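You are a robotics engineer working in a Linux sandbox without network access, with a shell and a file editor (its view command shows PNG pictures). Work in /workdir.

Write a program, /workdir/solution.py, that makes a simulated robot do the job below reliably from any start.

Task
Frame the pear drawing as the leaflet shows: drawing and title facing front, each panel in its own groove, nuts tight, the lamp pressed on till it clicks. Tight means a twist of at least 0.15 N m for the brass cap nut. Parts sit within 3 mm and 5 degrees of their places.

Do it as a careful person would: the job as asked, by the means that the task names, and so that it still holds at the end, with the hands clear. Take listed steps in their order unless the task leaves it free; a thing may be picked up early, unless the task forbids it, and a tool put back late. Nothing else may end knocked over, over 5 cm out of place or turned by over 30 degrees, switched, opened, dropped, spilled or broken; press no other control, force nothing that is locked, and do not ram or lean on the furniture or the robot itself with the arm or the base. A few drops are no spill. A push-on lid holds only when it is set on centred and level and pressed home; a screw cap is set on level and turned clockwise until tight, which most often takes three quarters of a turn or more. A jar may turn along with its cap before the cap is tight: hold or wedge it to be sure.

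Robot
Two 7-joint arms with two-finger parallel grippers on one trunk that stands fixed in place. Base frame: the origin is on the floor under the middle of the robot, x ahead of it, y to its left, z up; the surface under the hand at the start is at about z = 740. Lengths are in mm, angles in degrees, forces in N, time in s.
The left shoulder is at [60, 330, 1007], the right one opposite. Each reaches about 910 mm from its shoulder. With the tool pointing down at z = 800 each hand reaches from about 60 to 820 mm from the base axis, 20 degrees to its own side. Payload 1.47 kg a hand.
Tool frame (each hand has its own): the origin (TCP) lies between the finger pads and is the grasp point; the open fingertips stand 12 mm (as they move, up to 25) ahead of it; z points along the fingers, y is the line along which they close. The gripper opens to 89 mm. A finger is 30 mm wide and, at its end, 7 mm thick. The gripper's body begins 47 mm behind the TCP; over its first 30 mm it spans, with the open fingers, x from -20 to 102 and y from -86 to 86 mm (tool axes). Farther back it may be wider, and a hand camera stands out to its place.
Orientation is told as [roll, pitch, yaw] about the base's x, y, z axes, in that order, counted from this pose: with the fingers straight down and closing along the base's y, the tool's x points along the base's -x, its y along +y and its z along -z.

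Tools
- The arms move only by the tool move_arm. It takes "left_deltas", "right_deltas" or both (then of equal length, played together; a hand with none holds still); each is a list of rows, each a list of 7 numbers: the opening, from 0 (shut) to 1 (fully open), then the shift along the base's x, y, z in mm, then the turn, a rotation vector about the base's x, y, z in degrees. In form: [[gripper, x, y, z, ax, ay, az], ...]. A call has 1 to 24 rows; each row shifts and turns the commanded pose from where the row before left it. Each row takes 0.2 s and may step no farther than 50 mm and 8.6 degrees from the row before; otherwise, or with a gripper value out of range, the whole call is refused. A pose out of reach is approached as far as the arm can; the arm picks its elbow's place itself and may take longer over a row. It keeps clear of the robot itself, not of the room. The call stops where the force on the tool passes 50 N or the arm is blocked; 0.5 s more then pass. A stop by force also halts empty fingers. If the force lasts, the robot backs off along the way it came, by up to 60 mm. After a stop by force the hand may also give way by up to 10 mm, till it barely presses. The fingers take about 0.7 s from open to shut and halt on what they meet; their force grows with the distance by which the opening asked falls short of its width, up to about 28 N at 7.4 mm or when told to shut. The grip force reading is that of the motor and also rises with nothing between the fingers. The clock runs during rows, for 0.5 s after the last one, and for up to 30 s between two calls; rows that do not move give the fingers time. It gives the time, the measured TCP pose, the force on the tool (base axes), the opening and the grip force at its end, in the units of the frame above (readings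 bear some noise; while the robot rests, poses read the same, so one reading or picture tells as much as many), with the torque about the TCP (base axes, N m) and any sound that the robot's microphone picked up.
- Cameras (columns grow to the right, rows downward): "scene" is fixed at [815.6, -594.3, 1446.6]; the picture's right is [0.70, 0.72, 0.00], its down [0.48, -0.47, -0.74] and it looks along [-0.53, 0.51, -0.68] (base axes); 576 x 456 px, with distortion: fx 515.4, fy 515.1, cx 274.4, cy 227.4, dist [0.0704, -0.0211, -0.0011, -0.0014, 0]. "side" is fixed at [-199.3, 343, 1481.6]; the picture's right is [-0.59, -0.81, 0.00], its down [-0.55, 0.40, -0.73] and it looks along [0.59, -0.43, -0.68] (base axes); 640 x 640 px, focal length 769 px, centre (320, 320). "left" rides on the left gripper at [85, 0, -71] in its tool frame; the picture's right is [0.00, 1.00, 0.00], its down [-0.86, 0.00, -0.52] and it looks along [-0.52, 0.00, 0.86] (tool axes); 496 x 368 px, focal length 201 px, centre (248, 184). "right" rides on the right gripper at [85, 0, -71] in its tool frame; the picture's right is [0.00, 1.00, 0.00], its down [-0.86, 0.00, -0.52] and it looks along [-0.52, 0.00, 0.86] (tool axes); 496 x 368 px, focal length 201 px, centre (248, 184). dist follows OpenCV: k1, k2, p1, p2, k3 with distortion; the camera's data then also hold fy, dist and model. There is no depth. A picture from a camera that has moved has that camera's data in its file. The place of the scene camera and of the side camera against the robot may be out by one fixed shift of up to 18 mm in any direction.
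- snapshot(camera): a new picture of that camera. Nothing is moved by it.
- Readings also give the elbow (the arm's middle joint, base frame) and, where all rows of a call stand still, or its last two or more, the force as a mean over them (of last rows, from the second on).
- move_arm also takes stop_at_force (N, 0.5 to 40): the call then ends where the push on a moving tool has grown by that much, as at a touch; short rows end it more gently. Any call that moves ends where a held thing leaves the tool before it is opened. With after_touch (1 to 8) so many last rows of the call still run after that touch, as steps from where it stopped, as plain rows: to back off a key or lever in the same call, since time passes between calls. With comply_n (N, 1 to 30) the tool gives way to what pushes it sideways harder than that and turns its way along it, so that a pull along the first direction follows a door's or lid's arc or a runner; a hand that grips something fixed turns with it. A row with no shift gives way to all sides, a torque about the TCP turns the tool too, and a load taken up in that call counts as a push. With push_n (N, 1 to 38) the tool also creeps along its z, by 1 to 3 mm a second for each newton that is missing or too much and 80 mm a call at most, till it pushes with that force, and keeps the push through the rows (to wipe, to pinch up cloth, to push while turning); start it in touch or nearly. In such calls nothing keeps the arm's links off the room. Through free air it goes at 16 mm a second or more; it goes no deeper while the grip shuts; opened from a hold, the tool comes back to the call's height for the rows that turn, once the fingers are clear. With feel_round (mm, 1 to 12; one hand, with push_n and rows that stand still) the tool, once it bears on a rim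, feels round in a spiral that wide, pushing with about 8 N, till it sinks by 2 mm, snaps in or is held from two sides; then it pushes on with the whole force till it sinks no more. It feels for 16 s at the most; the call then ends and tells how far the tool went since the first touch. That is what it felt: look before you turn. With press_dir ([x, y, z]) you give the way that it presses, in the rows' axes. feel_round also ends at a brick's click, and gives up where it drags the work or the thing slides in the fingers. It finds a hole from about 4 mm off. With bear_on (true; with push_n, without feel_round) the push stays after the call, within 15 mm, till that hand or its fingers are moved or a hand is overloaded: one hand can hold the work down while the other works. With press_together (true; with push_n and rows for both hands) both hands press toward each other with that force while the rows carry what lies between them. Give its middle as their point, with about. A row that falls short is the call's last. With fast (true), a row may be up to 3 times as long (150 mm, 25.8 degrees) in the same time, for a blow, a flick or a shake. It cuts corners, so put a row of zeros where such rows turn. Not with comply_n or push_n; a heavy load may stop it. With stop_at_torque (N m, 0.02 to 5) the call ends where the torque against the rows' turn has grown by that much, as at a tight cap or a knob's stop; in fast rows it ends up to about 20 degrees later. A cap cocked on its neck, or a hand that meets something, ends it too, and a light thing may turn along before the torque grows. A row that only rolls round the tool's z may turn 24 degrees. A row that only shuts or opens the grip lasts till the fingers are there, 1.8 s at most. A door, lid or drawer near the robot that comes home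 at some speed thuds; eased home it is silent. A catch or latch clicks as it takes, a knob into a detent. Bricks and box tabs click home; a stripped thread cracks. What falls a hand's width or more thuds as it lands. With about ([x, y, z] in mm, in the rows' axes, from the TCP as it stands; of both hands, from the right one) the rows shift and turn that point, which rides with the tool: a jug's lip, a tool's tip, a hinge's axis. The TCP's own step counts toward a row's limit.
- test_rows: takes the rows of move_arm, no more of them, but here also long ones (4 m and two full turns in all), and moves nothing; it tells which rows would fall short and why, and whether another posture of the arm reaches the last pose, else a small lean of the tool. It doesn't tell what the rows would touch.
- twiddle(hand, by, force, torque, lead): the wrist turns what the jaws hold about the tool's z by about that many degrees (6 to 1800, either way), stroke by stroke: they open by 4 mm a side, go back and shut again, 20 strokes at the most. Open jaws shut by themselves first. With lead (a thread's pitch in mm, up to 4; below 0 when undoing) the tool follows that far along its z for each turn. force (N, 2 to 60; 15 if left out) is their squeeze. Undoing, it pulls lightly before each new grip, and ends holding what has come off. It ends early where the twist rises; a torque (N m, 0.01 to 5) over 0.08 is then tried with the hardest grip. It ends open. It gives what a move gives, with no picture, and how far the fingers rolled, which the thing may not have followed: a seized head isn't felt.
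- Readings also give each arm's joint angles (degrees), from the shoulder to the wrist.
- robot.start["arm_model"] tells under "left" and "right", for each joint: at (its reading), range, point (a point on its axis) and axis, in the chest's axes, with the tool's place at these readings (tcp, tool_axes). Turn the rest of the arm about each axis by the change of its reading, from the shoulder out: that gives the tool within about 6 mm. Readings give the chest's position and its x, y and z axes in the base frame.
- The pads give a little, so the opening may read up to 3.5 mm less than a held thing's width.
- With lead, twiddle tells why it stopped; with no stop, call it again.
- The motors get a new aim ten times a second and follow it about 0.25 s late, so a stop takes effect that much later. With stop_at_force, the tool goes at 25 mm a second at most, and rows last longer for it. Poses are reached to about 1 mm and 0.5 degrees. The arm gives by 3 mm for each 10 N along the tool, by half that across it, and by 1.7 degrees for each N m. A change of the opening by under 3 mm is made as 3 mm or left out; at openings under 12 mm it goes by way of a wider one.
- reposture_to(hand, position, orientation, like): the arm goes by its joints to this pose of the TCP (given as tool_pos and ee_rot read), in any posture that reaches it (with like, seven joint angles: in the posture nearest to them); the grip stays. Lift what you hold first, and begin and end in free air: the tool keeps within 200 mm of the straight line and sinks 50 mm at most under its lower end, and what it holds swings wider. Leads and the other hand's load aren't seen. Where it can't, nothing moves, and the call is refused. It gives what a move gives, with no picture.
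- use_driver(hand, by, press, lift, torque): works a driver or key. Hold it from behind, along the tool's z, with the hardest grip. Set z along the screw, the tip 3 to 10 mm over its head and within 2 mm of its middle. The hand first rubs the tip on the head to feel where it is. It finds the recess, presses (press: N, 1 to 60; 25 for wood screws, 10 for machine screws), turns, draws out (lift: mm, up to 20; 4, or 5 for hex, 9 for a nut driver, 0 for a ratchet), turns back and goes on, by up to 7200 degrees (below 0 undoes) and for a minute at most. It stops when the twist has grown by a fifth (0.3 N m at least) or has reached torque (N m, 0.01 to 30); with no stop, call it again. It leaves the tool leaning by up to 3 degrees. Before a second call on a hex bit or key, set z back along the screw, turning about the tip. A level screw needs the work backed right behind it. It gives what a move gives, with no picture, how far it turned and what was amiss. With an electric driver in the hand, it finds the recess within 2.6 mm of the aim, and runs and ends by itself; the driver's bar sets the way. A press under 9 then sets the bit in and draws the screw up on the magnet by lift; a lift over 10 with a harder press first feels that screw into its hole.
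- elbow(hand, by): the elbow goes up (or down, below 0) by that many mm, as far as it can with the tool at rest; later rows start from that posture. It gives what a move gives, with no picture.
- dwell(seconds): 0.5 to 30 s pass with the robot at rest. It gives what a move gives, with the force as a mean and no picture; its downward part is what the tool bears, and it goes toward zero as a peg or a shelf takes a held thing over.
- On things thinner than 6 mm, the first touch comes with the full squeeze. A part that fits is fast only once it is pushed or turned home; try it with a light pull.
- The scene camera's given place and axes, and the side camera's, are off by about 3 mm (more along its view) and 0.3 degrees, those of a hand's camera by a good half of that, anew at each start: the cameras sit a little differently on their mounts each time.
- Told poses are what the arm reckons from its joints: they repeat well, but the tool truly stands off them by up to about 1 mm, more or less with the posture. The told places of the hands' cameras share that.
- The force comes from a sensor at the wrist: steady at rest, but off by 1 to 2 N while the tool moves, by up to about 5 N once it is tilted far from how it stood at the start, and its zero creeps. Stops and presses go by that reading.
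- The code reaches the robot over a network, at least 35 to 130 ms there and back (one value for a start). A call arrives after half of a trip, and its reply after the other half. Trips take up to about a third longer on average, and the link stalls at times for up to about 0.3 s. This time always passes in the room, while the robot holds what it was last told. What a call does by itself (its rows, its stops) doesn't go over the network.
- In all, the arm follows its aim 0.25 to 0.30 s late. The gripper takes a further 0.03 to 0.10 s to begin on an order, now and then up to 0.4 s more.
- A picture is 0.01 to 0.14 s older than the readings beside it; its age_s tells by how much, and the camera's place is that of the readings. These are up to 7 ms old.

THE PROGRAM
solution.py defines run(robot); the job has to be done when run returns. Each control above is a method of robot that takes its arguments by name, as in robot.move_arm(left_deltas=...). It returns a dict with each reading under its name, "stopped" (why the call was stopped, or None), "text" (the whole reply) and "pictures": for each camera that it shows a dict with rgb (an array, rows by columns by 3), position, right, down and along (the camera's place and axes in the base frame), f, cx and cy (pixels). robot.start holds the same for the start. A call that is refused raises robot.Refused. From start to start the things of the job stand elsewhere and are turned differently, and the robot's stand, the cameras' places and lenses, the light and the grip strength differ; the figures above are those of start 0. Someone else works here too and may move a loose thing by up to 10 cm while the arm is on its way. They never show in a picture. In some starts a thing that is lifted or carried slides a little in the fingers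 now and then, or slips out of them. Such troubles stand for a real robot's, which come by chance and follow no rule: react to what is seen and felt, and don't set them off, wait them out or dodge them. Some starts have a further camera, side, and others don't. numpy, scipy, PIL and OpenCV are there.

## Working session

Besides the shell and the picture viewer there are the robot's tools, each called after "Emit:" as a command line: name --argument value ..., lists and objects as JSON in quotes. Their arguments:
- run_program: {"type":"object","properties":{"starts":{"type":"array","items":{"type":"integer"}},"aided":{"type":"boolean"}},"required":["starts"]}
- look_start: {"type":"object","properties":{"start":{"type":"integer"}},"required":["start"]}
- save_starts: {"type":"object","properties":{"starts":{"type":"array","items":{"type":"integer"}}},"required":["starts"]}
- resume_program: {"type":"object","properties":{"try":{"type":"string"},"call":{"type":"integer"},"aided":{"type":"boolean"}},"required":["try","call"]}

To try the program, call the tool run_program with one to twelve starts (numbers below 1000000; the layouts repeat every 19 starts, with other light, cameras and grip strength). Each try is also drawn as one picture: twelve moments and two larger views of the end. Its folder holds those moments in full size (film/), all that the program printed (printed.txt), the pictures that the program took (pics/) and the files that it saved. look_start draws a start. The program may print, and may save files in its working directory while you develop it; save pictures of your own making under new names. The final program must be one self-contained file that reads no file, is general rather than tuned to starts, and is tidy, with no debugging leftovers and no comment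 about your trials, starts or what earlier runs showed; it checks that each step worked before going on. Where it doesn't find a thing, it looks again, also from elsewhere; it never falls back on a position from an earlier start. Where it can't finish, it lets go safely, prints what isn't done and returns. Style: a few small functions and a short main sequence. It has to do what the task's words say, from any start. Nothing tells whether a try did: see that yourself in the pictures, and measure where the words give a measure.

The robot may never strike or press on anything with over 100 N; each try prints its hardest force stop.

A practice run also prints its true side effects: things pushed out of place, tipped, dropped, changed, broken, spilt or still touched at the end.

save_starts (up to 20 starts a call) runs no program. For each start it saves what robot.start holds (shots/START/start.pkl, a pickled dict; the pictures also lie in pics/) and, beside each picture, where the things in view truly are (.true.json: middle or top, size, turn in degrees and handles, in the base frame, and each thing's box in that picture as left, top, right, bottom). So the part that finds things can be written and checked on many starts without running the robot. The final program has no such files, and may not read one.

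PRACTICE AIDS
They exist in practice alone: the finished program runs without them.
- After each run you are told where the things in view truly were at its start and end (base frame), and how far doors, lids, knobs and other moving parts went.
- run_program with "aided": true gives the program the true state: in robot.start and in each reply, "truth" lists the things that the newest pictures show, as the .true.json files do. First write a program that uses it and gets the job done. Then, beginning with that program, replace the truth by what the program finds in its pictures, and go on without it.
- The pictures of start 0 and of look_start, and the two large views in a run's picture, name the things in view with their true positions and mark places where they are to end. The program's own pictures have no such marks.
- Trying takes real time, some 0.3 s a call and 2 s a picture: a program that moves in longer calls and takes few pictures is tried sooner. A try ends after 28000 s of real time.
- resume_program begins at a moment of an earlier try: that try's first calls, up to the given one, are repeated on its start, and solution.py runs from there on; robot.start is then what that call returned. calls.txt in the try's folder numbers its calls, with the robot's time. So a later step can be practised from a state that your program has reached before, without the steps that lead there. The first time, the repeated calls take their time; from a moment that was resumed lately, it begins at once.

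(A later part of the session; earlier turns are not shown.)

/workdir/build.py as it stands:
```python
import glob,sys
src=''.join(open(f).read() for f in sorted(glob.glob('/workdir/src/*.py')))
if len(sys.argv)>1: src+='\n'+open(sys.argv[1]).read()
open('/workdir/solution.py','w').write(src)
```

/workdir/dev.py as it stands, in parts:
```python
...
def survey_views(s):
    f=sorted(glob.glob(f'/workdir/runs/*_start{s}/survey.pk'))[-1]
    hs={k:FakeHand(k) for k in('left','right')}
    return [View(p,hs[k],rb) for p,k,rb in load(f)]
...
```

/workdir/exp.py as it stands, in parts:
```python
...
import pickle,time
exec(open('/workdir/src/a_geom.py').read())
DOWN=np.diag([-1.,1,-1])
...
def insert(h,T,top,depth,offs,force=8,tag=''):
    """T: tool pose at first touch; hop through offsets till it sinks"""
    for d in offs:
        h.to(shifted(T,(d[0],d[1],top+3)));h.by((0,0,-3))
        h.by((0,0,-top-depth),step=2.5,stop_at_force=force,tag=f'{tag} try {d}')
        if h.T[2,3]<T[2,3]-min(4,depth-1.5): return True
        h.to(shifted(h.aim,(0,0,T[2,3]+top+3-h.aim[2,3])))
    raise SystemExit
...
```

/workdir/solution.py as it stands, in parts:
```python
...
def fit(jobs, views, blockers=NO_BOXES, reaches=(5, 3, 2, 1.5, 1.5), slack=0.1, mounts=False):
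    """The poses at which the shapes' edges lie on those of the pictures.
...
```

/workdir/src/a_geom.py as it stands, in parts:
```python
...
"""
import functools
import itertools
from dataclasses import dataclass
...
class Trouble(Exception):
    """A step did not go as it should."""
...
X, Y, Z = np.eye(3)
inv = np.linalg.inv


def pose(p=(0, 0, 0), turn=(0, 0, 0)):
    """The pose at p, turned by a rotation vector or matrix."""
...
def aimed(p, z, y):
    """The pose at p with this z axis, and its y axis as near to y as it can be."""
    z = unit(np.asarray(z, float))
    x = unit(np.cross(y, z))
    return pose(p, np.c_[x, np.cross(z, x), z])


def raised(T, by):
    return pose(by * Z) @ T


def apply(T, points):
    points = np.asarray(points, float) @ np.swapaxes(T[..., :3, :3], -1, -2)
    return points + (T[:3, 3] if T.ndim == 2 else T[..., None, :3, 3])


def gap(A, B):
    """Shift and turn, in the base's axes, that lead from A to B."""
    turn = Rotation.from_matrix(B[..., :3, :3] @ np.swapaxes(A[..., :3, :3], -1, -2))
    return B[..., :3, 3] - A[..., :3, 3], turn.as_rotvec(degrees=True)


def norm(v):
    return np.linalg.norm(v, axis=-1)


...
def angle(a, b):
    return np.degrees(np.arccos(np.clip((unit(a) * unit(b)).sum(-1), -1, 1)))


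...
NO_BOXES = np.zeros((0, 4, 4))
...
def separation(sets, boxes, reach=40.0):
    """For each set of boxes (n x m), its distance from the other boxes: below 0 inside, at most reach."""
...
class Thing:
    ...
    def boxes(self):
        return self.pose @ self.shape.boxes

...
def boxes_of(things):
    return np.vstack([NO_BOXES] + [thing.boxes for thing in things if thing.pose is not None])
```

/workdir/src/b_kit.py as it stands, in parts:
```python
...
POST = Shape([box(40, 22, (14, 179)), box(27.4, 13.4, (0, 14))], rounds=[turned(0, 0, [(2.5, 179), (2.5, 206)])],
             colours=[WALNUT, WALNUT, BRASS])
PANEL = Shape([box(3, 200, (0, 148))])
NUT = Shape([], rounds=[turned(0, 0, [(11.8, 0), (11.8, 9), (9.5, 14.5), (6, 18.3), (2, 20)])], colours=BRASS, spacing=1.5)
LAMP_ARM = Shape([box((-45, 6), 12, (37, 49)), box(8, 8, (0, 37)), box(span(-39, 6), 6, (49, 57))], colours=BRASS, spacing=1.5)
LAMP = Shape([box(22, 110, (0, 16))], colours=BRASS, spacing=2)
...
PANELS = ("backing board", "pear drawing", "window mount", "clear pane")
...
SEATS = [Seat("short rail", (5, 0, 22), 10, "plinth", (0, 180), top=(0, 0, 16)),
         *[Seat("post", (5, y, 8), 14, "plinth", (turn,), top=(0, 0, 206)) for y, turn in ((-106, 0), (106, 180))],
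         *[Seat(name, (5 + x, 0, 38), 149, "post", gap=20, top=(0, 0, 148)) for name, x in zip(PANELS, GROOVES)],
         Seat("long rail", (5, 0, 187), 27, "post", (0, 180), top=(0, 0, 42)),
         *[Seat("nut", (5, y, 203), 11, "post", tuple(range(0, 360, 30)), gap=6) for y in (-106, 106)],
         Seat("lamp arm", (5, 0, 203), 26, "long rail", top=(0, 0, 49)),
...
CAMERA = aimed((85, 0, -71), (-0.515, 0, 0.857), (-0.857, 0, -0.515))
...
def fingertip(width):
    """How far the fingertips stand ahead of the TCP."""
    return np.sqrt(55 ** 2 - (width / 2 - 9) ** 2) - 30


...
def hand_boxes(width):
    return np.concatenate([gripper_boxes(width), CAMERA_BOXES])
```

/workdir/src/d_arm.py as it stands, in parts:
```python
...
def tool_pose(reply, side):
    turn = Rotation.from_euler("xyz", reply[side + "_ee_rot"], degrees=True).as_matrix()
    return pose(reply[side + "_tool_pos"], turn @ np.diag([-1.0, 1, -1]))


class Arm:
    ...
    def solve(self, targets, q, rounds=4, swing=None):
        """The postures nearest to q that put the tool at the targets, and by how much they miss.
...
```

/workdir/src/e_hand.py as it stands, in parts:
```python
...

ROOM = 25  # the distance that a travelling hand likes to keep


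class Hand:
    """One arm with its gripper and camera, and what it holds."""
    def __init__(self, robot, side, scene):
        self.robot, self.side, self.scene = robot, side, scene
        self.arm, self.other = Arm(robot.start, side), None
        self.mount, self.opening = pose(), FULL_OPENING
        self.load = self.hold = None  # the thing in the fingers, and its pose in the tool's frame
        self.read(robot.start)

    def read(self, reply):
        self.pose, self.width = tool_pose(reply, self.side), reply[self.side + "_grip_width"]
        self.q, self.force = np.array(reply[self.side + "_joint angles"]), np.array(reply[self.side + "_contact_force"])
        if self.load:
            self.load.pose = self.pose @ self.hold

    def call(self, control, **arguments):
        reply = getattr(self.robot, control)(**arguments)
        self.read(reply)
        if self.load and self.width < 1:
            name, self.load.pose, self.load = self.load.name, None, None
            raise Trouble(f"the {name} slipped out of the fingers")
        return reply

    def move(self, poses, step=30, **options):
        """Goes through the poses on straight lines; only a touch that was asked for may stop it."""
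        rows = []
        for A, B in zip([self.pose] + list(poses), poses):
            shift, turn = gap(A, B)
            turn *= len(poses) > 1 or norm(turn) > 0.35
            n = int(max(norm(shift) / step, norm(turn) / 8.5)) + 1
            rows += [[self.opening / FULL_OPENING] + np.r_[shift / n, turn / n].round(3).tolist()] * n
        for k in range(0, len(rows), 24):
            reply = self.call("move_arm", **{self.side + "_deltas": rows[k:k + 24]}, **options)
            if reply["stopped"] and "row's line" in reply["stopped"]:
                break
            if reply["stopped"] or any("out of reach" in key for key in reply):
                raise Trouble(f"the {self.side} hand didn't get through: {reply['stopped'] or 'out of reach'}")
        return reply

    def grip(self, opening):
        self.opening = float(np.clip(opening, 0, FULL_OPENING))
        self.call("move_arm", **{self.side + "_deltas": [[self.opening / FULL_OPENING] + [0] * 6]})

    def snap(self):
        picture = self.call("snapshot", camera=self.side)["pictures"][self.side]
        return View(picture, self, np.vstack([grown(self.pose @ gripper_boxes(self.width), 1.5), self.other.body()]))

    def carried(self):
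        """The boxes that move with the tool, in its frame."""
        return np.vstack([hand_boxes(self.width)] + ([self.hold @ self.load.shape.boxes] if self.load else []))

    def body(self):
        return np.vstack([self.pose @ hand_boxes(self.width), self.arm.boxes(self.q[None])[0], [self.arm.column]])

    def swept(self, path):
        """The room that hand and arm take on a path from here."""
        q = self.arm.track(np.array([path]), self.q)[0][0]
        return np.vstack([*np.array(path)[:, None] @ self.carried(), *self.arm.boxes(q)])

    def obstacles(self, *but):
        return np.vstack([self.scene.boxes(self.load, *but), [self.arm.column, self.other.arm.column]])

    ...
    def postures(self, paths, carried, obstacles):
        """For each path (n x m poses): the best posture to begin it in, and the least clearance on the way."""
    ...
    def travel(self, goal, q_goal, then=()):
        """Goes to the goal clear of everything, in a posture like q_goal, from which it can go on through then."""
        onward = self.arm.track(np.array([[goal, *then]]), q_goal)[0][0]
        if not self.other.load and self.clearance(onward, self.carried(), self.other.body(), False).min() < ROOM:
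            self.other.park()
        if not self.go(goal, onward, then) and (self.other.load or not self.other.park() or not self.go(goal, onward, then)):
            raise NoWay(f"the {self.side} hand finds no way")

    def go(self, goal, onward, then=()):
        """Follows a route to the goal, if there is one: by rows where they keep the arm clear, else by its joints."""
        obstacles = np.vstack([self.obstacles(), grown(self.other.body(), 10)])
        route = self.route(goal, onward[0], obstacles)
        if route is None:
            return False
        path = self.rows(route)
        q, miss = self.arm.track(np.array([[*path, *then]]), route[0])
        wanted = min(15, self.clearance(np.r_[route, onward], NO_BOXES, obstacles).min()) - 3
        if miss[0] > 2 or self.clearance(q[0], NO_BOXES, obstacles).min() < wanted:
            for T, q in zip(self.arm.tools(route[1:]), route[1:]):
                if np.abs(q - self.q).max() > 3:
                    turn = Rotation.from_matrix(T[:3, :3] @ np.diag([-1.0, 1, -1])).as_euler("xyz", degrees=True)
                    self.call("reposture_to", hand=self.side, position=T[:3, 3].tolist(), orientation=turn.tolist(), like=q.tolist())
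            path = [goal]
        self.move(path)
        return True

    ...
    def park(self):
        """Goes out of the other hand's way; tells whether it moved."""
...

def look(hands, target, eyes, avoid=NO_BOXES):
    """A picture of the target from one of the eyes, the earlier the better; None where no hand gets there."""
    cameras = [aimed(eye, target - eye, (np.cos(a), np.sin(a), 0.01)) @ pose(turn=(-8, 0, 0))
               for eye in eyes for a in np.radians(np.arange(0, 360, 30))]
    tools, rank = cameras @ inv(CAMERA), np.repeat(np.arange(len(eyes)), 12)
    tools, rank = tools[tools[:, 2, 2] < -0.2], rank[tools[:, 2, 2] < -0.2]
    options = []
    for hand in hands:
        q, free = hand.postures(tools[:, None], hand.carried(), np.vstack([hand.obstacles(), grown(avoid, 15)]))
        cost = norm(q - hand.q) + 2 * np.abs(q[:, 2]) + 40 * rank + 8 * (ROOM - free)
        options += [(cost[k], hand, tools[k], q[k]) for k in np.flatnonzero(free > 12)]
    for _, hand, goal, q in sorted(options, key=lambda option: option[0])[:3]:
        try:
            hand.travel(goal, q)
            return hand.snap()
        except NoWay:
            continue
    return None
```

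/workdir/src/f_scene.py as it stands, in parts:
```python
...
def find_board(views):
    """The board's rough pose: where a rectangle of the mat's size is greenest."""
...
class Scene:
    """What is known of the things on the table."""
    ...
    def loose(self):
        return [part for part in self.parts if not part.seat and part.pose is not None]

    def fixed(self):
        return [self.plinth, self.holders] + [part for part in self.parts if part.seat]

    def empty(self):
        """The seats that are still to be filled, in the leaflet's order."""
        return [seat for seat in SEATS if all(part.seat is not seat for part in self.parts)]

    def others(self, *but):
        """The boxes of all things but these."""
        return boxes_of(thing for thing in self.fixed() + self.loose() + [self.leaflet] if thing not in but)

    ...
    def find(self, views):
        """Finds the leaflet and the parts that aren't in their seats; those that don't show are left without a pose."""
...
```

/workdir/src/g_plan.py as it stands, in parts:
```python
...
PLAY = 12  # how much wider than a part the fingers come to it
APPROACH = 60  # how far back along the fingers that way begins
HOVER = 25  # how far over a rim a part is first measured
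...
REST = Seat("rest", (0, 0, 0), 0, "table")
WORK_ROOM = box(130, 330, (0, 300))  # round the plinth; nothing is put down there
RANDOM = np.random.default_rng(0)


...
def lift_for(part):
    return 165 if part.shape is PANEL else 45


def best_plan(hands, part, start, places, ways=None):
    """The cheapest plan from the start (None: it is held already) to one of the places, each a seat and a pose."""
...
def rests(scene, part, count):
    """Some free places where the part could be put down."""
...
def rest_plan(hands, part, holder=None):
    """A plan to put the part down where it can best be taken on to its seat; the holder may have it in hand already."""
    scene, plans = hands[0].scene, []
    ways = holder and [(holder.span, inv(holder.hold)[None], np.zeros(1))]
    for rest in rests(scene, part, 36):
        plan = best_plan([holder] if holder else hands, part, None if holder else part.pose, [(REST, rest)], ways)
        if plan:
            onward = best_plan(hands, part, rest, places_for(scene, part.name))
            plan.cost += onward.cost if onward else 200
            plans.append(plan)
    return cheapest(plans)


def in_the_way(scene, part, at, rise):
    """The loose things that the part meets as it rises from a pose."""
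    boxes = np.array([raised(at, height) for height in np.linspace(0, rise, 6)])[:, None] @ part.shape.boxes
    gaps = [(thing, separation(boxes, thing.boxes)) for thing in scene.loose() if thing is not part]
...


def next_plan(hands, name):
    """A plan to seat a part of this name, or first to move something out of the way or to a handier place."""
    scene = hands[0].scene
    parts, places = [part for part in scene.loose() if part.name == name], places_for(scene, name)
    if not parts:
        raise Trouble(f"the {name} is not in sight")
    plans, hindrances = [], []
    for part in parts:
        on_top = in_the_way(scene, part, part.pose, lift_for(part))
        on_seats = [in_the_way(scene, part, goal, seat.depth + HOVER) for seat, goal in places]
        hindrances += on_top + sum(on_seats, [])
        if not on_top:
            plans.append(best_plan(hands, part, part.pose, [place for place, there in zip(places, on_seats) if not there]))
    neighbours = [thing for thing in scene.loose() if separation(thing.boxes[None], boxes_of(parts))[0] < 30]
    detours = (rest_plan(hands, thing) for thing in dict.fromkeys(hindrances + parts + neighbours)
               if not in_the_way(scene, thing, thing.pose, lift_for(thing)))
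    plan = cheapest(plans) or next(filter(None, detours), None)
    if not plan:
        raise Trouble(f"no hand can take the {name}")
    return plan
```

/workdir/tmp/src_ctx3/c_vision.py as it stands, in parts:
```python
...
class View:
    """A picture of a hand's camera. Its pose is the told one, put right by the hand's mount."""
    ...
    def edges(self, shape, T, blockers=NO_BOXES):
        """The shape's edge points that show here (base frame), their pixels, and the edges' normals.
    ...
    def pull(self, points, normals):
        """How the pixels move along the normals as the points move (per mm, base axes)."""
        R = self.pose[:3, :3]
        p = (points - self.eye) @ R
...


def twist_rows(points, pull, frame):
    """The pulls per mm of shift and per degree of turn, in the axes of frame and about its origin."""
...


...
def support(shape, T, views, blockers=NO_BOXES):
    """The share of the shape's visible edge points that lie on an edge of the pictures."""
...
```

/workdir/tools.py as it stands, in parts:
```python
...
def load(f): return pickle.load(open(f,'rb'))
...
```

```bash
cd /workdir; python - <<'E'
s=open('/workdir/src/g_plan.py').read()
a=s.index("def next_plan(")
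s=s[:a]+'''def next_plan(hands, name):
    """A plan to seat a part of this name, or first to move something out of the way or to a handier place."""
    scene = hands[0].scene
    parts = [part for part in scene.loose() if part.name == name]
    if not parts:
        raise Trouble(f"the {name} is not in sight")
    plans, hindrances = [], []
    for part, seat in itertools.product(parts, [seat for seat in scene.empty() if seat.name == name]):
        on_top = in_the_way(scene, part, part.pose, lift_for(part))
        on_seat = in_the_way(scene, part, seat.poses(scene.board)[0], seat.depth + HOVER)
        hindrances += on_top + on_seat
        if not on_top + on_seat:
            plans.append(best_plan(hands, part, part.pose, [(seat, goal) for goal in seat.poses(scene.board)]))
    plans = list(filter(None, plans))
    if plans:
        return min(plans, key=lambda plan: 1.1 * plan.cost + min(
            [60] + [twin.cost for twin in plans if twin.part is not plan.part and twin.seat is not plan.seat]))
    neighbours = [thing for thing in scene.loose() if separation(thing.boxes[None], boxes_of(parts))[0] < 30]
    for thing in dict.fromkeys(hindrances + parts + neighbours):
        if not in_the_way(scene, thing, thing.pose, lift_for(thing)) and (plan := rest_plan(hands, thing)):
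            return plan
    raise Trouble(f"no hand can take the {name}")
'''
s=s.replace("for rest in rests(scene, part, 36):","for rest in rests(scene, part, 36 if part.shape is POST else 20):")
open('/workdir/src/g_plan.py','w').write(s)

s=open('/workdir/src/e_hand.py').read()
s=s.replace('''        self.load = self.hold = None  # the thing in the fingers, and its pose in the tool's frame
''','''        self.load = self.hold = self.span = None  # the thing in the fingers, its pose in the tool's frame, its width
''')
s=s.replace('''            turn *= len(poses) > 1 or norm(turn) > 0.35
''','''            turn *= norm(turn) > (STEADY if len(poses) == 1 else 0.01)
''')
s=s.replace('''ROOM = 25  # the distance that a travelling hand likes to keep
''','''ROOM = 25  # the distance that a travelling hand likes to keep
STEADY = 0.35  # a smaller turn only adds to the error
''')
s=s.replace('''    def grip(self, opening):''','''    def carry(self, poses, **options):
        """As move, with poses of the thing in the fingers."""
        if norm(gap(self.load.pose, poses[-1])[1]) < STEADY:
            poses = [pose(T[:3, 3], self.load.pose[:3, :3]) for T in poses]
        return self.move(poses @ inv(self.hold), **options)

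    def grip(self, opening):''')
s=s.replace('''def look(hands, target, eyes, avoid=NO_BOXES):
    """A picture of the target from one of the eyes, the earlier the better; None where no hand gets there."""''','''def look(hands, target, eyes, costs, avoid=NO_BOXES):
    """A picture of the target from one of the eyes, each of which has its cost; None where no hand gets there."""''')
s=s.replace('''    tools, rank = cameras @ inv(CAMERA), np.repeat(np.arange(len(eyes)), 12)
    tools, rank = tools[tools[:, 2, 2] < -0.2], rank[tools[:, 2, 2] < -0.2]
''','''    tools, costs = cameras @ inv(CAMERA), np.repeat(costs, 12)
    tools, costs = tools[tools[:, 2, 2] < 0.1], costs[tools[:, 2, 2] < 0.1]
''').replace("cost = norm(q - hand.q) + 2 * np.abs(q[:, 2]) + 40 * rank + 8 * (ROOM - free)","cost = costs + norm(q - hand.q) + 2 * np.abs(q[:, 2]) + 8 * (ROOM - free)")
open('/workdir/src/e_hand.py','w').write(s)
s=open('/workdir/src/a_geom.py').read()
s=s.replace("import functools\n","import copy\nimport functools\n")
open('/workdir/src/a_geom.py','w').write(s)
E
cat >> src/f_scene.py <<'E'


def survey(hands):
    """Looks at the whole board from all round and finds what lies there."""
    scene, views = hands[0].scene, []
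    if scene.board is None:
        for hand in hands:
            hand.move([raised(hand.pose, max(0, 1080 - hand.pose[2, 3]))])
        for ahead, hand in itertools.product((500, 650), hands):
            if scene.board is None:
                side = hand.arm.outward * Y
                views.append(look([hand], (ahead, 0, 746) + 130 * side, [(420, 0, 1270) + 260 * side], [0]))
                scene.board = find_board(list(filter(None, views))) if len(views) > 1 else None
        if scene.board is None:
            raise Trouble("the parts board is not in sight")
    for x, y in ((-200, 330), (-200, -30), (-200, -470), (-30, -250), (130, -470), (130, -130), (130, 130), (0, 420)):
        x, y = (x, y) + scene.known * RANDOM.uniform(-50, 50, 2)
        eyes = apply(scene.board, [(x - back, y, 410 + up) for back in (0, 50, 100, 150) for up in (0, 40)])
        views.append(look(hands, apply(scene.board, (0.4 * x, 0.75 * y - 10, 0)), eyes, 40 * np.arange(len(eyes))))
    scene.find(list(filter(None, views)))
E
python - <<'E'
s=open('/workdir/src/g_plan.py').read()
s=s.replace("RANDOM = np.random.default_rng(0)\n","")
open('/workdir/src/g_plan.py','w').write(s)
s=open('/workdir/src/a_geom.py').read()
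s=s.replace("inv = np.linalg.inv\n","inv = np.linalg.inv\nRANDOM = np.random.default_rng(0)\n")
open('/workdir/src/a_geom.py','w').write(s)
E
cat > src/h_work.py <<'E'


# ---------------------------------------------------------------- measuring a part at its seat

GRIP_PLAY = np.array((3, 1, 3, 0.5, 3, 0.5))  # how far a part may be off in the fingers (tool axes)


def foot_doubt(hand, views):
    """How unsure such pictures leave the place of the held part's foot."""
    part, stiffness = hand.load, np.diag(GRIP_PLAY ** -2)
    for view in views:
        points, _, normals = view.edges(part.shape, part.pose, hand.scene.others(part))
        rows = twist_rows(points, view.pull(points, normals), hand.pose)
        stiffness = stiffness + 30 * rows.T @ rows / (len(rows) + 20)
    foot = apply(part.pose, np.array([-Y, Y]) * part.shape.size[1] / 2)
    moves = twist_rows(foot.repeat(3, 0), np.tile(np.diag([1, 1, 0.5]), (2, 1)), hand.pose)
    return np.sqrt(np.trace(moves @ np.linalg.solve(stiffness, moves.T)) / 2)


def watch(hand, path):
    """Brings the other hand's camera to where it best sees the held part, clear of this hand's path; tells if it could."""
    own, target = hand.snap(), hand.load.pose[:3, 3] + (0.25 * hand.load.shape.size[2] - 15) * Z
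    eyes = [apply(pose(target, turn * Z) @ pose(turn=up * Y), -far * X)
            for turn in range(0, 360, 20) for up, far in ((20, 220), (35, 200), (35, 270), (55, 230))]
    costs = []
    for eye in eyes:
        view = copy.copy(own)
        view.told, view.robot_boxes = aimed(eye, target - eye, -Z), hand.body()
        costs.append(600 * foot_doubt(hand, [own, view]))
    return look([hand.other], target, eyes, costs, hand.swept(path)) is not None


def measure(plan, views, sigma, frame, guesses):
    """Finds the part, from the best of some guesses, along with what it goes into; gives its pose and that of its seat."""
    part, scene = plan.part, plan.hand.scene
    bases = [thing for thing in scene.fixed() if thing.name in ("plinth", plan.seat.on) and thing is not part]
    blockers = scene.others(part)
    fits = [fit([(part.shape, T, sigma, frame)], views, blockers, (5, 3, 2), 0.5)[0] for T in guesses]
    jobs = [(part.shape, max(fits, key=lambda T: support(part.shape, T, views, blockers)), sigma, frame)]
    jobs += [(base.shape, base.pose, (0.4, 0.4, 0.4, 0.1, 0.1, 3 if base.shape is LAMP_ARM else 0.1), base.pose) for base in bases]
    T, *found = fit(jobs, views, scene.others(part, *bases), (3, 2, 1.5, 1.5), 0.8)
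    goals = [F @ inv(base.pose) @ plan.goal for F, base in zip(found, bases) if base.name == plan.seat.on] or [plan.goal]
    return T, pose(np.mean(goals, 0)[:3, 3], goals[0][:3, :3])


def measure_held(plan, cameras):
    """Finds how the part lies in the fingers now; gives the pose of its seat."""
    hand, shape = plan.hand, plan.part.shape
    views = [camera.snap() for camera in cameras]
    slips = [pose()] + [pose(6 * way) for way in (X, -X, Z, -Z)] + [pose(turn=turn * Y) for turn in (-16, -7, 7, 16) if shape is not NUT]
    sigma = GRIP_PLAY * (1, 1, 1, 1, 1, 0.01 if shape is NUT else 1)
    plan.part.pose, goal = measure(plan, views, sigma, hand.pose, hand.pose @ slips @ hand.hold)
    hand.hold = inv(hand.pose) @ plan.part.pose
    return goal


def standing(part, goal):
    """How high the part stands over its seat, and how far it is astray otherwise."""
    ends = part.shape.middle + np.diag(part.shape.size)[part.shape.size.argmax()] * [[-0.5], [0.5]]
    off = apply(part.pose, ends) - apply(goal, ends)
    return off[:, 2].mean(), norm(off - off[:, 2].mean() * Z).max()


# ---------------------------------------------------------------- picking, seating, pressing, tightening

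def pick(plan):
    """Takes the part up from where it lies."""
    hand, part, blockers = plan.hand, plan.part, plan.hand.scene.others(plan.part)
    grasp = part.pose @ plan.tool
    hand.grip(plan.width + PLAY)
    hand.travel(grasp @ pose(-APPROACH * Z), plan.postures[0], [grasp, raised(grasp, lift_for(part))])
    views = [hand.snap()]
    part.pose = fit_one(part.shape, part.pose, [1.2] * 3 + [0.01 if part.shape is NUT else 0.7] * 3, views, blockers, (5, 3, 2, 1.5))
    if part.shape is not PANEL and support(part.shape, part.pose, views, blockers) < 0.3:
        raise Trouble(f"the {part.name} is no longer where it was")
    grasp = part.pose @ plan.tool
    hand.move([grasp @ pose(-25 * Z)], step=15)
    if hand.move([grasp], step=5, stop_at_force=8)["stopped"]:
        raise Trouble(f"the fingers met something on their way to the {part.name}")
    hand.grip(0)
    if not max(1, plan.width - 4.5) < hand.width < plan.width + 2:
        hand.grip(plan.width + PLAY)
        raise Trouble(f"the fingers missed the {part.name}")
    hand.load, hand.hold, hand.span = part, inv(plan.tool), plan.width
    lifted = raised(hand.pose, lift_for(part))
    if hand.move([raised(hand.pose, 30)], step=5, stop_at_force=20)["stopped"]:
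        raise Trouble(f"the {part.name} doesn't come free")
    hand.move([lifted])


def insert(plan, cameras):
    """Lowers the held part into its seat; where it meets a rim, it is lifted, measured anew and tried a little aside."""
    hand, part, seat = plan.hand, plan.part, plan.seat
    for attempt in range(14):
        hand.carry([raised(measure_held(plan, cameras), seat.depth + 6)], step=10)
        aim = pose(turn=137.5 * attempt * Z)[:3, 0] * 0.6 * np.sqrt(max(0, attempt - 1))
        aim = pose(aim) @ measure_held(plan, cameras)
        hand.carry([raised(aim, seat.depth + 3), raised(aim, seat.gap - 3)], step=3, stop_at_force=6)
        height, astray = standing(part, measure_held(plan, cameras))
        if seat is REST or height < max(seat.gap + 1.5, seat.depth / 2) and astray < 3:
            return
        hand.move([raised(hand.pose, seat.depth + 10 - height)], step=10)
    raise Trouble(f"the {part.name} doesn't go into its seat")


def press(hands, plan, goal):
    """Presses the part home with shut fingertips, no harder than it needs."""
    part, top = plan.part, apply(goal, plan.seat.top)
    over = max(0, standing(part, goal)[0]) + 20
    tools = np.array([pose(top, turn * Z) @ pose(turn=(0, 180 + lean, 0)) @ pose((-15 * np.sign(lean), 0, -fingertip(0)))
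                      for turn in range(0, 360, 30) for lean in (0, -15, 15, -30, 30)])
    options = []
    for hand in hands:
        q, free = hand.postures(np.stack([raised(tools, over), raised(tools, 8)], 1), hand_boxes(0), hand.obstacles(part))
        cost = norm(q - hand.q) + 10 * angle(tools[:, :3, 2], -Z) + 5 * (ROOM - free)
        options += [(cost[k], hand, tools[k], q[k]) for k in np.flatnonzero(free > 5)]
    if not options:
        raise Trouble(f"no hand can press the {part.name}")
    _, hand, tool, q = min(options, key=lambda option: option[0])
    hand.grip(0)
    hand.travel(raised(tool, over), q, [tool])
    for force in (8, 16, 24, 31, 38):
        hand.move([raised(tool, max(8, hand.pose[2, 3] - tool[2, 3] - 8))])
        reply = hand.move([raised(tool, -5 - force / 3)], step=2, stop_at_force=force)
        home = reply.get("heard") == "snap" if part.shape is LAMP else hand.pose[2, 3] < tool[2, 3] + 1.5
        hand.move([raised(tool, max(8, hand.pose[2, 3] - tool[2, 3] + 5))])
        if home:
            break
    hand.move([raised(tool, 50)])
    if not home:
        raise Trouble(f"the {part.name} doesn't go home")


def tighten(hand):
    """Screws the nut in the fingers down till it is tight."""
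    hand.other.park()
    hand.load = None
    for _ in range(5):
        reply = hand.call("twiddle", hand=hand.side, by=1800, torque=0.25, lead=1)
        if reply["stopped"]:
            return
    raise Trouble("the nut doesn't get tight")


def place(hands, plan):
    """Brings the held part to its seat or rest, lets go, and sees to it that it is home."""
    hand, part, seat = plan.hand, plan.part, plan.seat
    over, down = [raised(plan.goal, height) @ inv(hand.hold) for height in (seat.depth + HOVER, seat.gap)]
    away = down @ pose(-APPROACH * Z)
    hand.travel(over, plan.postures[-1], [down, away])
    cameras = hands if watch(hand, [over, (over + down) / 2, down, away]) else [hand]
    insert(plan, cameras)
    if part.shape is NUT and seat is not REST:
        tighten(hand)
        cameras = [hand]
    hand.load = None
    hand.grip(plan.width + PLAY)
    hand.move([hand.pose @ pose(-APPROACH * Z)], step=12)
    views, sigma = [camera.snap() for camera in cameras], (1, 1, 2, 1, 1, 0.01 if part.shape is NUT else 1)
    part.pose, goal = measure(plan, views, sigma, plan.goal, [raised(plan.goal, height) for height in (0, 5, 10, 15, 20)])
    if seat is REST:
        return
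    height, astray = standing(part, goal)
    if part.shape is LAMP or height > 1.5:
        press(hands, plan, goal)
    elif astray > 2.5:
        raise Trouble(f"the {part.name} isn't in its place")
    part.pose, part.seat = plan.goal, seat


def clear_out(hands):
    """Takes the hands out from among the things; what they hold is put down."""
    for hand in hands:
        for _ in range(6):
            if hand.scene.known and separation(hand.pose @ hand.carried()[None], hand.obstacles())[0] < 12:
                hand.move([raised(hand.pose, 30) if hand.load else hand.pose @ pose(-30 * Z)], step=10)
        if hand.load:
            place(hands, rest_plan(hands, hand.load, hand))


def run(robot):
    scene = Scene()
    hands = [Hand(robot, side, scene) for side in ("left", "right")]
    hands[0].other, hands[1].other = hands[1], hands[0]
    for _ in range(6):
        try:
            clear_out(hands)
            survey(hands)
            while scene.empty():
                plan = next_plan(hands, scene.empty()[0].name)
                pick(plan)
                place(hands, plan)
            break
        except (Trouble, robot.Refused) as trouble:
            print(f"Trouble: {trouble}")
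    for hand in hands:
        hand.park()
    print("Not done: " + ", ".join(seat.name for seat in scene.empty()) if scene.empty() else "The drawing is framed.")
E
cat > tmp/logged.py <<'E'
import pickle,time,os
_T0=time.time();_S={'clock':0,'n':0,'snaps':[],'k':0}
def log(*a):
    with open('log.txt','a') as f: print(f"{_S['clock']:6.0f} #{_S['n']}",*a,file=f)
def _r(v,n=1): return np.round(np.asarray(v,float),n).tolist()
def _pr(T): return _r(np.r_[T[:3,3],gap(pose(),T)[1]])
def _rel(A,B): return _r(np.r_[gap(A,B)],1)
_vi=View.__init__
def _init(s,picture,hand,rb):
    _vi(s,picture,hand,rb);s.raw=({k:picture[k] for k in('rgb','position','right','down','along','f','cx','cy')},hand.side,rb)
View.__init__=_init
_call=Hand.call
def _c(s,control,**a):
    rows=a.get(s.side+'_deltas');_S['n']+=1
    r=getattr(s.robot,control)(**a);_S['clock']=r['clock']
    extra={k:r[k] for k in r if not k.startswith(('left_','right_','left j','right j','chest','text','stopped','pict','clock','truth','stops'))}
    if control!='snapshot':
        with open('calls.log','a') as f: print(f"{r['clock']:6.0f} #{_S['n']}",s.side[0],control,len(rows or ()),a.get('stop_at_force',''),r[s.side+'_tool_pos'],r[s.side+'_ee_rot'],'F',r[s.side+'_contact_force'],'w',r[s.side+'_grip_width'],'q',_r(r[s.side+'_joint angles'],0),r['stopped'] or '',extra or '',file=f)
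    if extra or r['stopped'] and "row's line" not in r['stopped'] or control=='twiddle': log('   !',s.side,control,r[s.side+'_tool_pos'],r[s.side+'_contact_force'],r[s.side+'_moment'],r['stopped'],extra)
    class R:
        pass
    real=s.robot;fake=R();setattr(fake,control,lambda **k:r);s.robot=fake
    try: return _call(s,control,**a)
    finally: s.robot=real
Hand.call=_c
def _state(hands):
    sc=hands[0].scene
    return dict(board=sc.board,leaflet=sc.leaflet.pose,rack=sc.rack,parts=[(p.pose,SEATS.index(p.seat) if p.seat else None) for p in sc.parts],mounts={h.side:h.mount for h in hands})
_find=Scene.find
def _f(s,views):
    _S['k']+=1;pickle.dump([v.raw for v in views],open('survey.pk' if not s.known else f"resurvey{_S['k']}.pk",'wb'));_find(s,views)
    log('survey',len(views),_r(s.board[:2,3]),[(p.name,None if p.pose is None else _r(p.middle,0)) for p in s.parts if not p.seat and p.name not in PANELS])
Scene.find=_f
_np=next_plan
def next_plan(hands,name):
    pickle.dump(_state(hands),open(f"state{_S['n']}.pk",'wb'));t=time.time()
    p=_np(hands,name);a,b=p.part.pose@p.tool,p.goal@p.tool
    log(f"PLAN {p.part.name} {p.hand.side} c{p.cost:.0f} w{p.width:.0f} lean {angle(a[:3,2],-Z):.0f}/{angle(b[:3,2],-Z):.0f} tip{_r(apply(p.tool,(0,0,fingertip(p.width))),0)} to {p.seat.name} {_r(p.goal[:3,3],0)} ({time.time()-t:.0f}s, real {time.time()-_T0:.0f})")
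    return p
_fo=fit_one
_pick=pick
def pick(plan):
    global fit_one
    def fo(shape,T,sigma,views,blockers,reaches):
        F=_fo(shape,T,sigma,views,blockers,reaches);log('  seen',_rel(T,F),'support %.2f'%support(shape,F,views,blockers))
        pickle.dump(dict(views=[v.raw for v in views],state=_state([plan.hand,plan.hand.other]),part=plan.hand.scene.parts.index(plan.part),T=F),open(f"m{_S['n']}.pk",'wb'));return F
    fit_one=fo
    try: _pick(plan)
    finally: fit_one=_fo
_measure=measure
def measure(plan,views,sigma,frame,guesses):
    st=_state([plan.hand,plan.hand.other]);T,goal=_measure(plan,views,sigma,frame,guesses);b=plan.hand.scene.others(plan.part)
    log('  meas d',_rel(plan.part.pose,T),'goal',_r(goal[:3,3]-plan.goal[:3,3]),'off',_rel(goal,T),'sup',[round(support(plan.part.shape,T,[v],b),2).item() for v in views])
    pickle.dump(dict(views=[v.raw for v in views],state=st,part=plan.hand.scene.parts.index(plan.part),T=T,goal=plan.goal,seat=SEATS.index(plan.seat) if plan.seat in SEATS else None,sigma=sigma,frame=frame,guesses=guesses,side=plan.hand.side),open(f"m{_S['n']}.pk",'wb'))
    return T,goal
_print=print
def print(*a,**k):
    if 'file' not in k: log('>>>',*a)
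    _print(*a,**k)
E
python build.py tmp/logged.py; python -c "import solution"
```

```text
(no output)
```

Emit:
run_program --starts '[6]'

```text
start 6: the program crashed; ended at 6 s after 4 calls; force stops 0; side effects: none; picture: runs/023_start6/film.png
truly, at the start (base frame, mm): short bottom rail middle [370.0, 115.0, 754.0], turned -90.0 degrees; grooved post middle [609.0, -210.0, 849.0], turned -11.0 degrees; grooved post middle [325.0, -337.0, 757.0], turned -83.0 degrees; clear pane middle [523.0, 290.0, 824.0], turned -90.0 degrees; window mount middle [437.0, 290.0, 824.0], turned -90.0 degrees; pear drawing middle [478.0, 290.0, 824.0], turned -90.0 degrees; backing board middle [568.0, 290.0, 824.0], turned -90.0 degrees; long top rail middle [348.0, -168.0, 767.0], turned 102.0 degrees; lamp arm middle [555.0, -350.0, 778.0], turned -90.0 degrees; title plate middle [360.0, 295.0, 763.0], turned -90.0 degrees; brass cap nut middle [460.0, -207.0, 756.0], turned -80.0 degrees; brass cap nut middle [470.0, -255.0, 756.0], turned -90.0 degrees; picture lamp middle [420.0, -330.0, 754.0], turned -90.0 degrees; frame plinth middle [500.0, 5.0, 762.0], turned -90.0 degrees; green parts board middle [465.0, 5.0, 758.0], turned -90.0 degrees; framing leaflet middle [803.0, 4.0, 873.0], turned -105.0 degrees
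truly, at the end (base frame, mm): short bottom rail middle [370.0, 115.0, 754.0], turned -90.0 degrees; grooved post middle [609.0, -210.0, 849.0], turned -11.0 degrees; grooved post middle [325.0, -337.0, 757.0], turned -83.0 degrees; clear pane middle [523.0, 290.0, 824.0], turned -90.0 degrees; window mount middle [437.0, 290.0, 824.0], turned -90.0 degrees; pear drawing middle [478.0, 290.0, 824.0], turned -90.0 degrees; backing board middle [568.0, 290.0, 824.0], turned -90.0 degrees; long top rail middle [348.0, -168.0, 767.0], turned 102.0 degrees; lamp arm middle [555.0, -350.0, 778.0], turned -90.0 degrees; title plate middle [360.0, 295.0, 763.0], turned -90.0 degrees; brass cap nut middle [460.0, -207.0, 756.0], turned -80.0 degrees; brass cap nut middle [470.0, -255.0, 756.0], turned -90.0 degrees; picture lamp middle [420.0, -330.0, 754.0], turned -90.0 degrees; frame plinth middle [500.0, 5.0, 762.0], turned -90.0 degrees; green parts board middle [465.0, 5.0, 758.0], turned -90.0 degrees; framing leaflet middle [803.0, 4.0, 873.0], turned -105.0 degrees
Traceback (most recent call last):
  File "solution.py", line 1397, in run
    survey(hands)
    ~~~~~~^^^^^^^
  File "solution.py", line 1018, in survey
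    views.append(look([hand], (ahead, 0, 746) + 130 * side, [(420, 0, 1270) + 260 * side], [0]))
                 ~~~~^^^^^^^^^^^^^^^^^^^^^^^^^^^^^^^^^^^^^^^^^^^^^^^^^^^^^^^^^^^^^^^^^^^^^^^^^^
  File "solution.py", line 876, in look
    return hand.snap()
           ~~~~~~~~~^^
  File "solution.py", line 757, in snap
    picture = self.call("snapshot", camera=self.side)["pictures"][self.side]
              ~~~~~~~~~^^^^^^^^^^^^^^^^^^^^^^^^^^^^^^
  File "solution.py", line 1423, in _c
    r=getattr(s.robot,control)(**a);_S['clock']=r['clock']
                                                ~^^^^^^^^^
KeyError: 'clock'
```

```bash
cd /workdir; sed -i 's/picture = self.call("snapshot", camera=self.side)\["pictures"\]\[self.side\]/picture = self.robot.snapshot(camera=self.side)["pictures"][self.side]/' src/e_hand.py
cat >> tmp/logged.py <<'E'
_snap=Hand.snap
def _s(s): _S['n']+=1;return _snap(s)
Hand.snap=_s
E
python build.py tmp/logged.py
```

```text
(no output)
```

Emit:
run_program --starts '[6]'

```text
start 6: the program ran to its end; ended at 759 s after 565 calls; force stops 0; side effects: none; picture: runs/024_start6/film.png
truly, at the start (base frame, mm): short bottom rail middle [370.0, 115.0, 754.0], turned -90.0 degrees; grooved post middle [609.0, -210.0, 849.0], turned -11.0 degrees; grooved post middle [325.0, -337.0, 757.0], turned -83.0 degrees; clear pane middle [523.0, 290.0, 824.0], turned -90.0 degrees; window mount middle [437.0, 290.0, 824.0], turned -90.0 degrees; pear drawing middle [478.0, 290.0, 824.0], turned -90.0 degrees; backing board middle [568.0, 290.0, 824.0], turned -90.0 degrees; long top rail middle [348.0, -168.0, 767.0], turned 102.0 degrees; lamp arm middle [555.0, -350.0, 778.0], turned -90.0 degrees; title plate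 middle [360.0, 295.0, 763.0], turned -90.0 degrees; brass cap nut middle [460.0, -207.0, 756.0], turned -80.0 degrees; brass cap nut middle [470.0, -255.0, 756.0], turned -90.0 degrees; picture lamp middle [420.0, -330.0, 754.0], turned -90.0 degrees; frame plinth middle [500.0, 5.0, 762.0], turned -90.0 degrees; green parts board middle [465.0, 5.0, 758.0], turned -90.0 degrees; framing leaflet middle [803.0, 4.0, 873.0], turned -105.0 degrees
truly, at the end (base frame, mm): short bottom rail middle [505.0, 6.0, 776.0], turned -90.0 degrees; grooved post middle [505.0, 111.0, 857.0], turned -90.0 degrees; grooved post middle [505.0, -101.0, 857.0], turned 89.0 degrees; clear pane middle [405.0, -159.0, 820.0], turned -75.0 degrees; window mount middle [502.0, 6.0, 858.0], turned -90.0 degrees; pear drawing middle [509.0, 6.0, 858.0], turned -90.0 degrees; backing board middle [516.0, 6.0, 858.0], turned -90.0 degrees; long top rail middle [348.0, -168.0, 767.0], turned 102.0 degrees; lamp arm middle [555.0, -350.0, 778.0], turned -90.0 degrees; title plate middle [360.0, 295.0, 763.0], turned -90.0 degrees; brass cap nut middle [460.0, -207.0, 756.0], turned -80.0 degrees; brass cap nut middle [470.0, -255.0, 756.0], turned -90.0 degrees; picture lamp middle [420.0, -330.0, 754.0], turned -90.0 degrees
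Trouble: the post doesn't go into its seat
Trouble: the clear pane doesn't go into its seat
Trouble: the right hand didn't get through: out of reach
Trouble: the right hand didn't get through: out of reach
Trouble: the right hand didn't get through: out of reach
Trouble: the fingers missed the clear pane
Not done: clear pane, long rail, nut, nut, lamp arm, lamp, title
```

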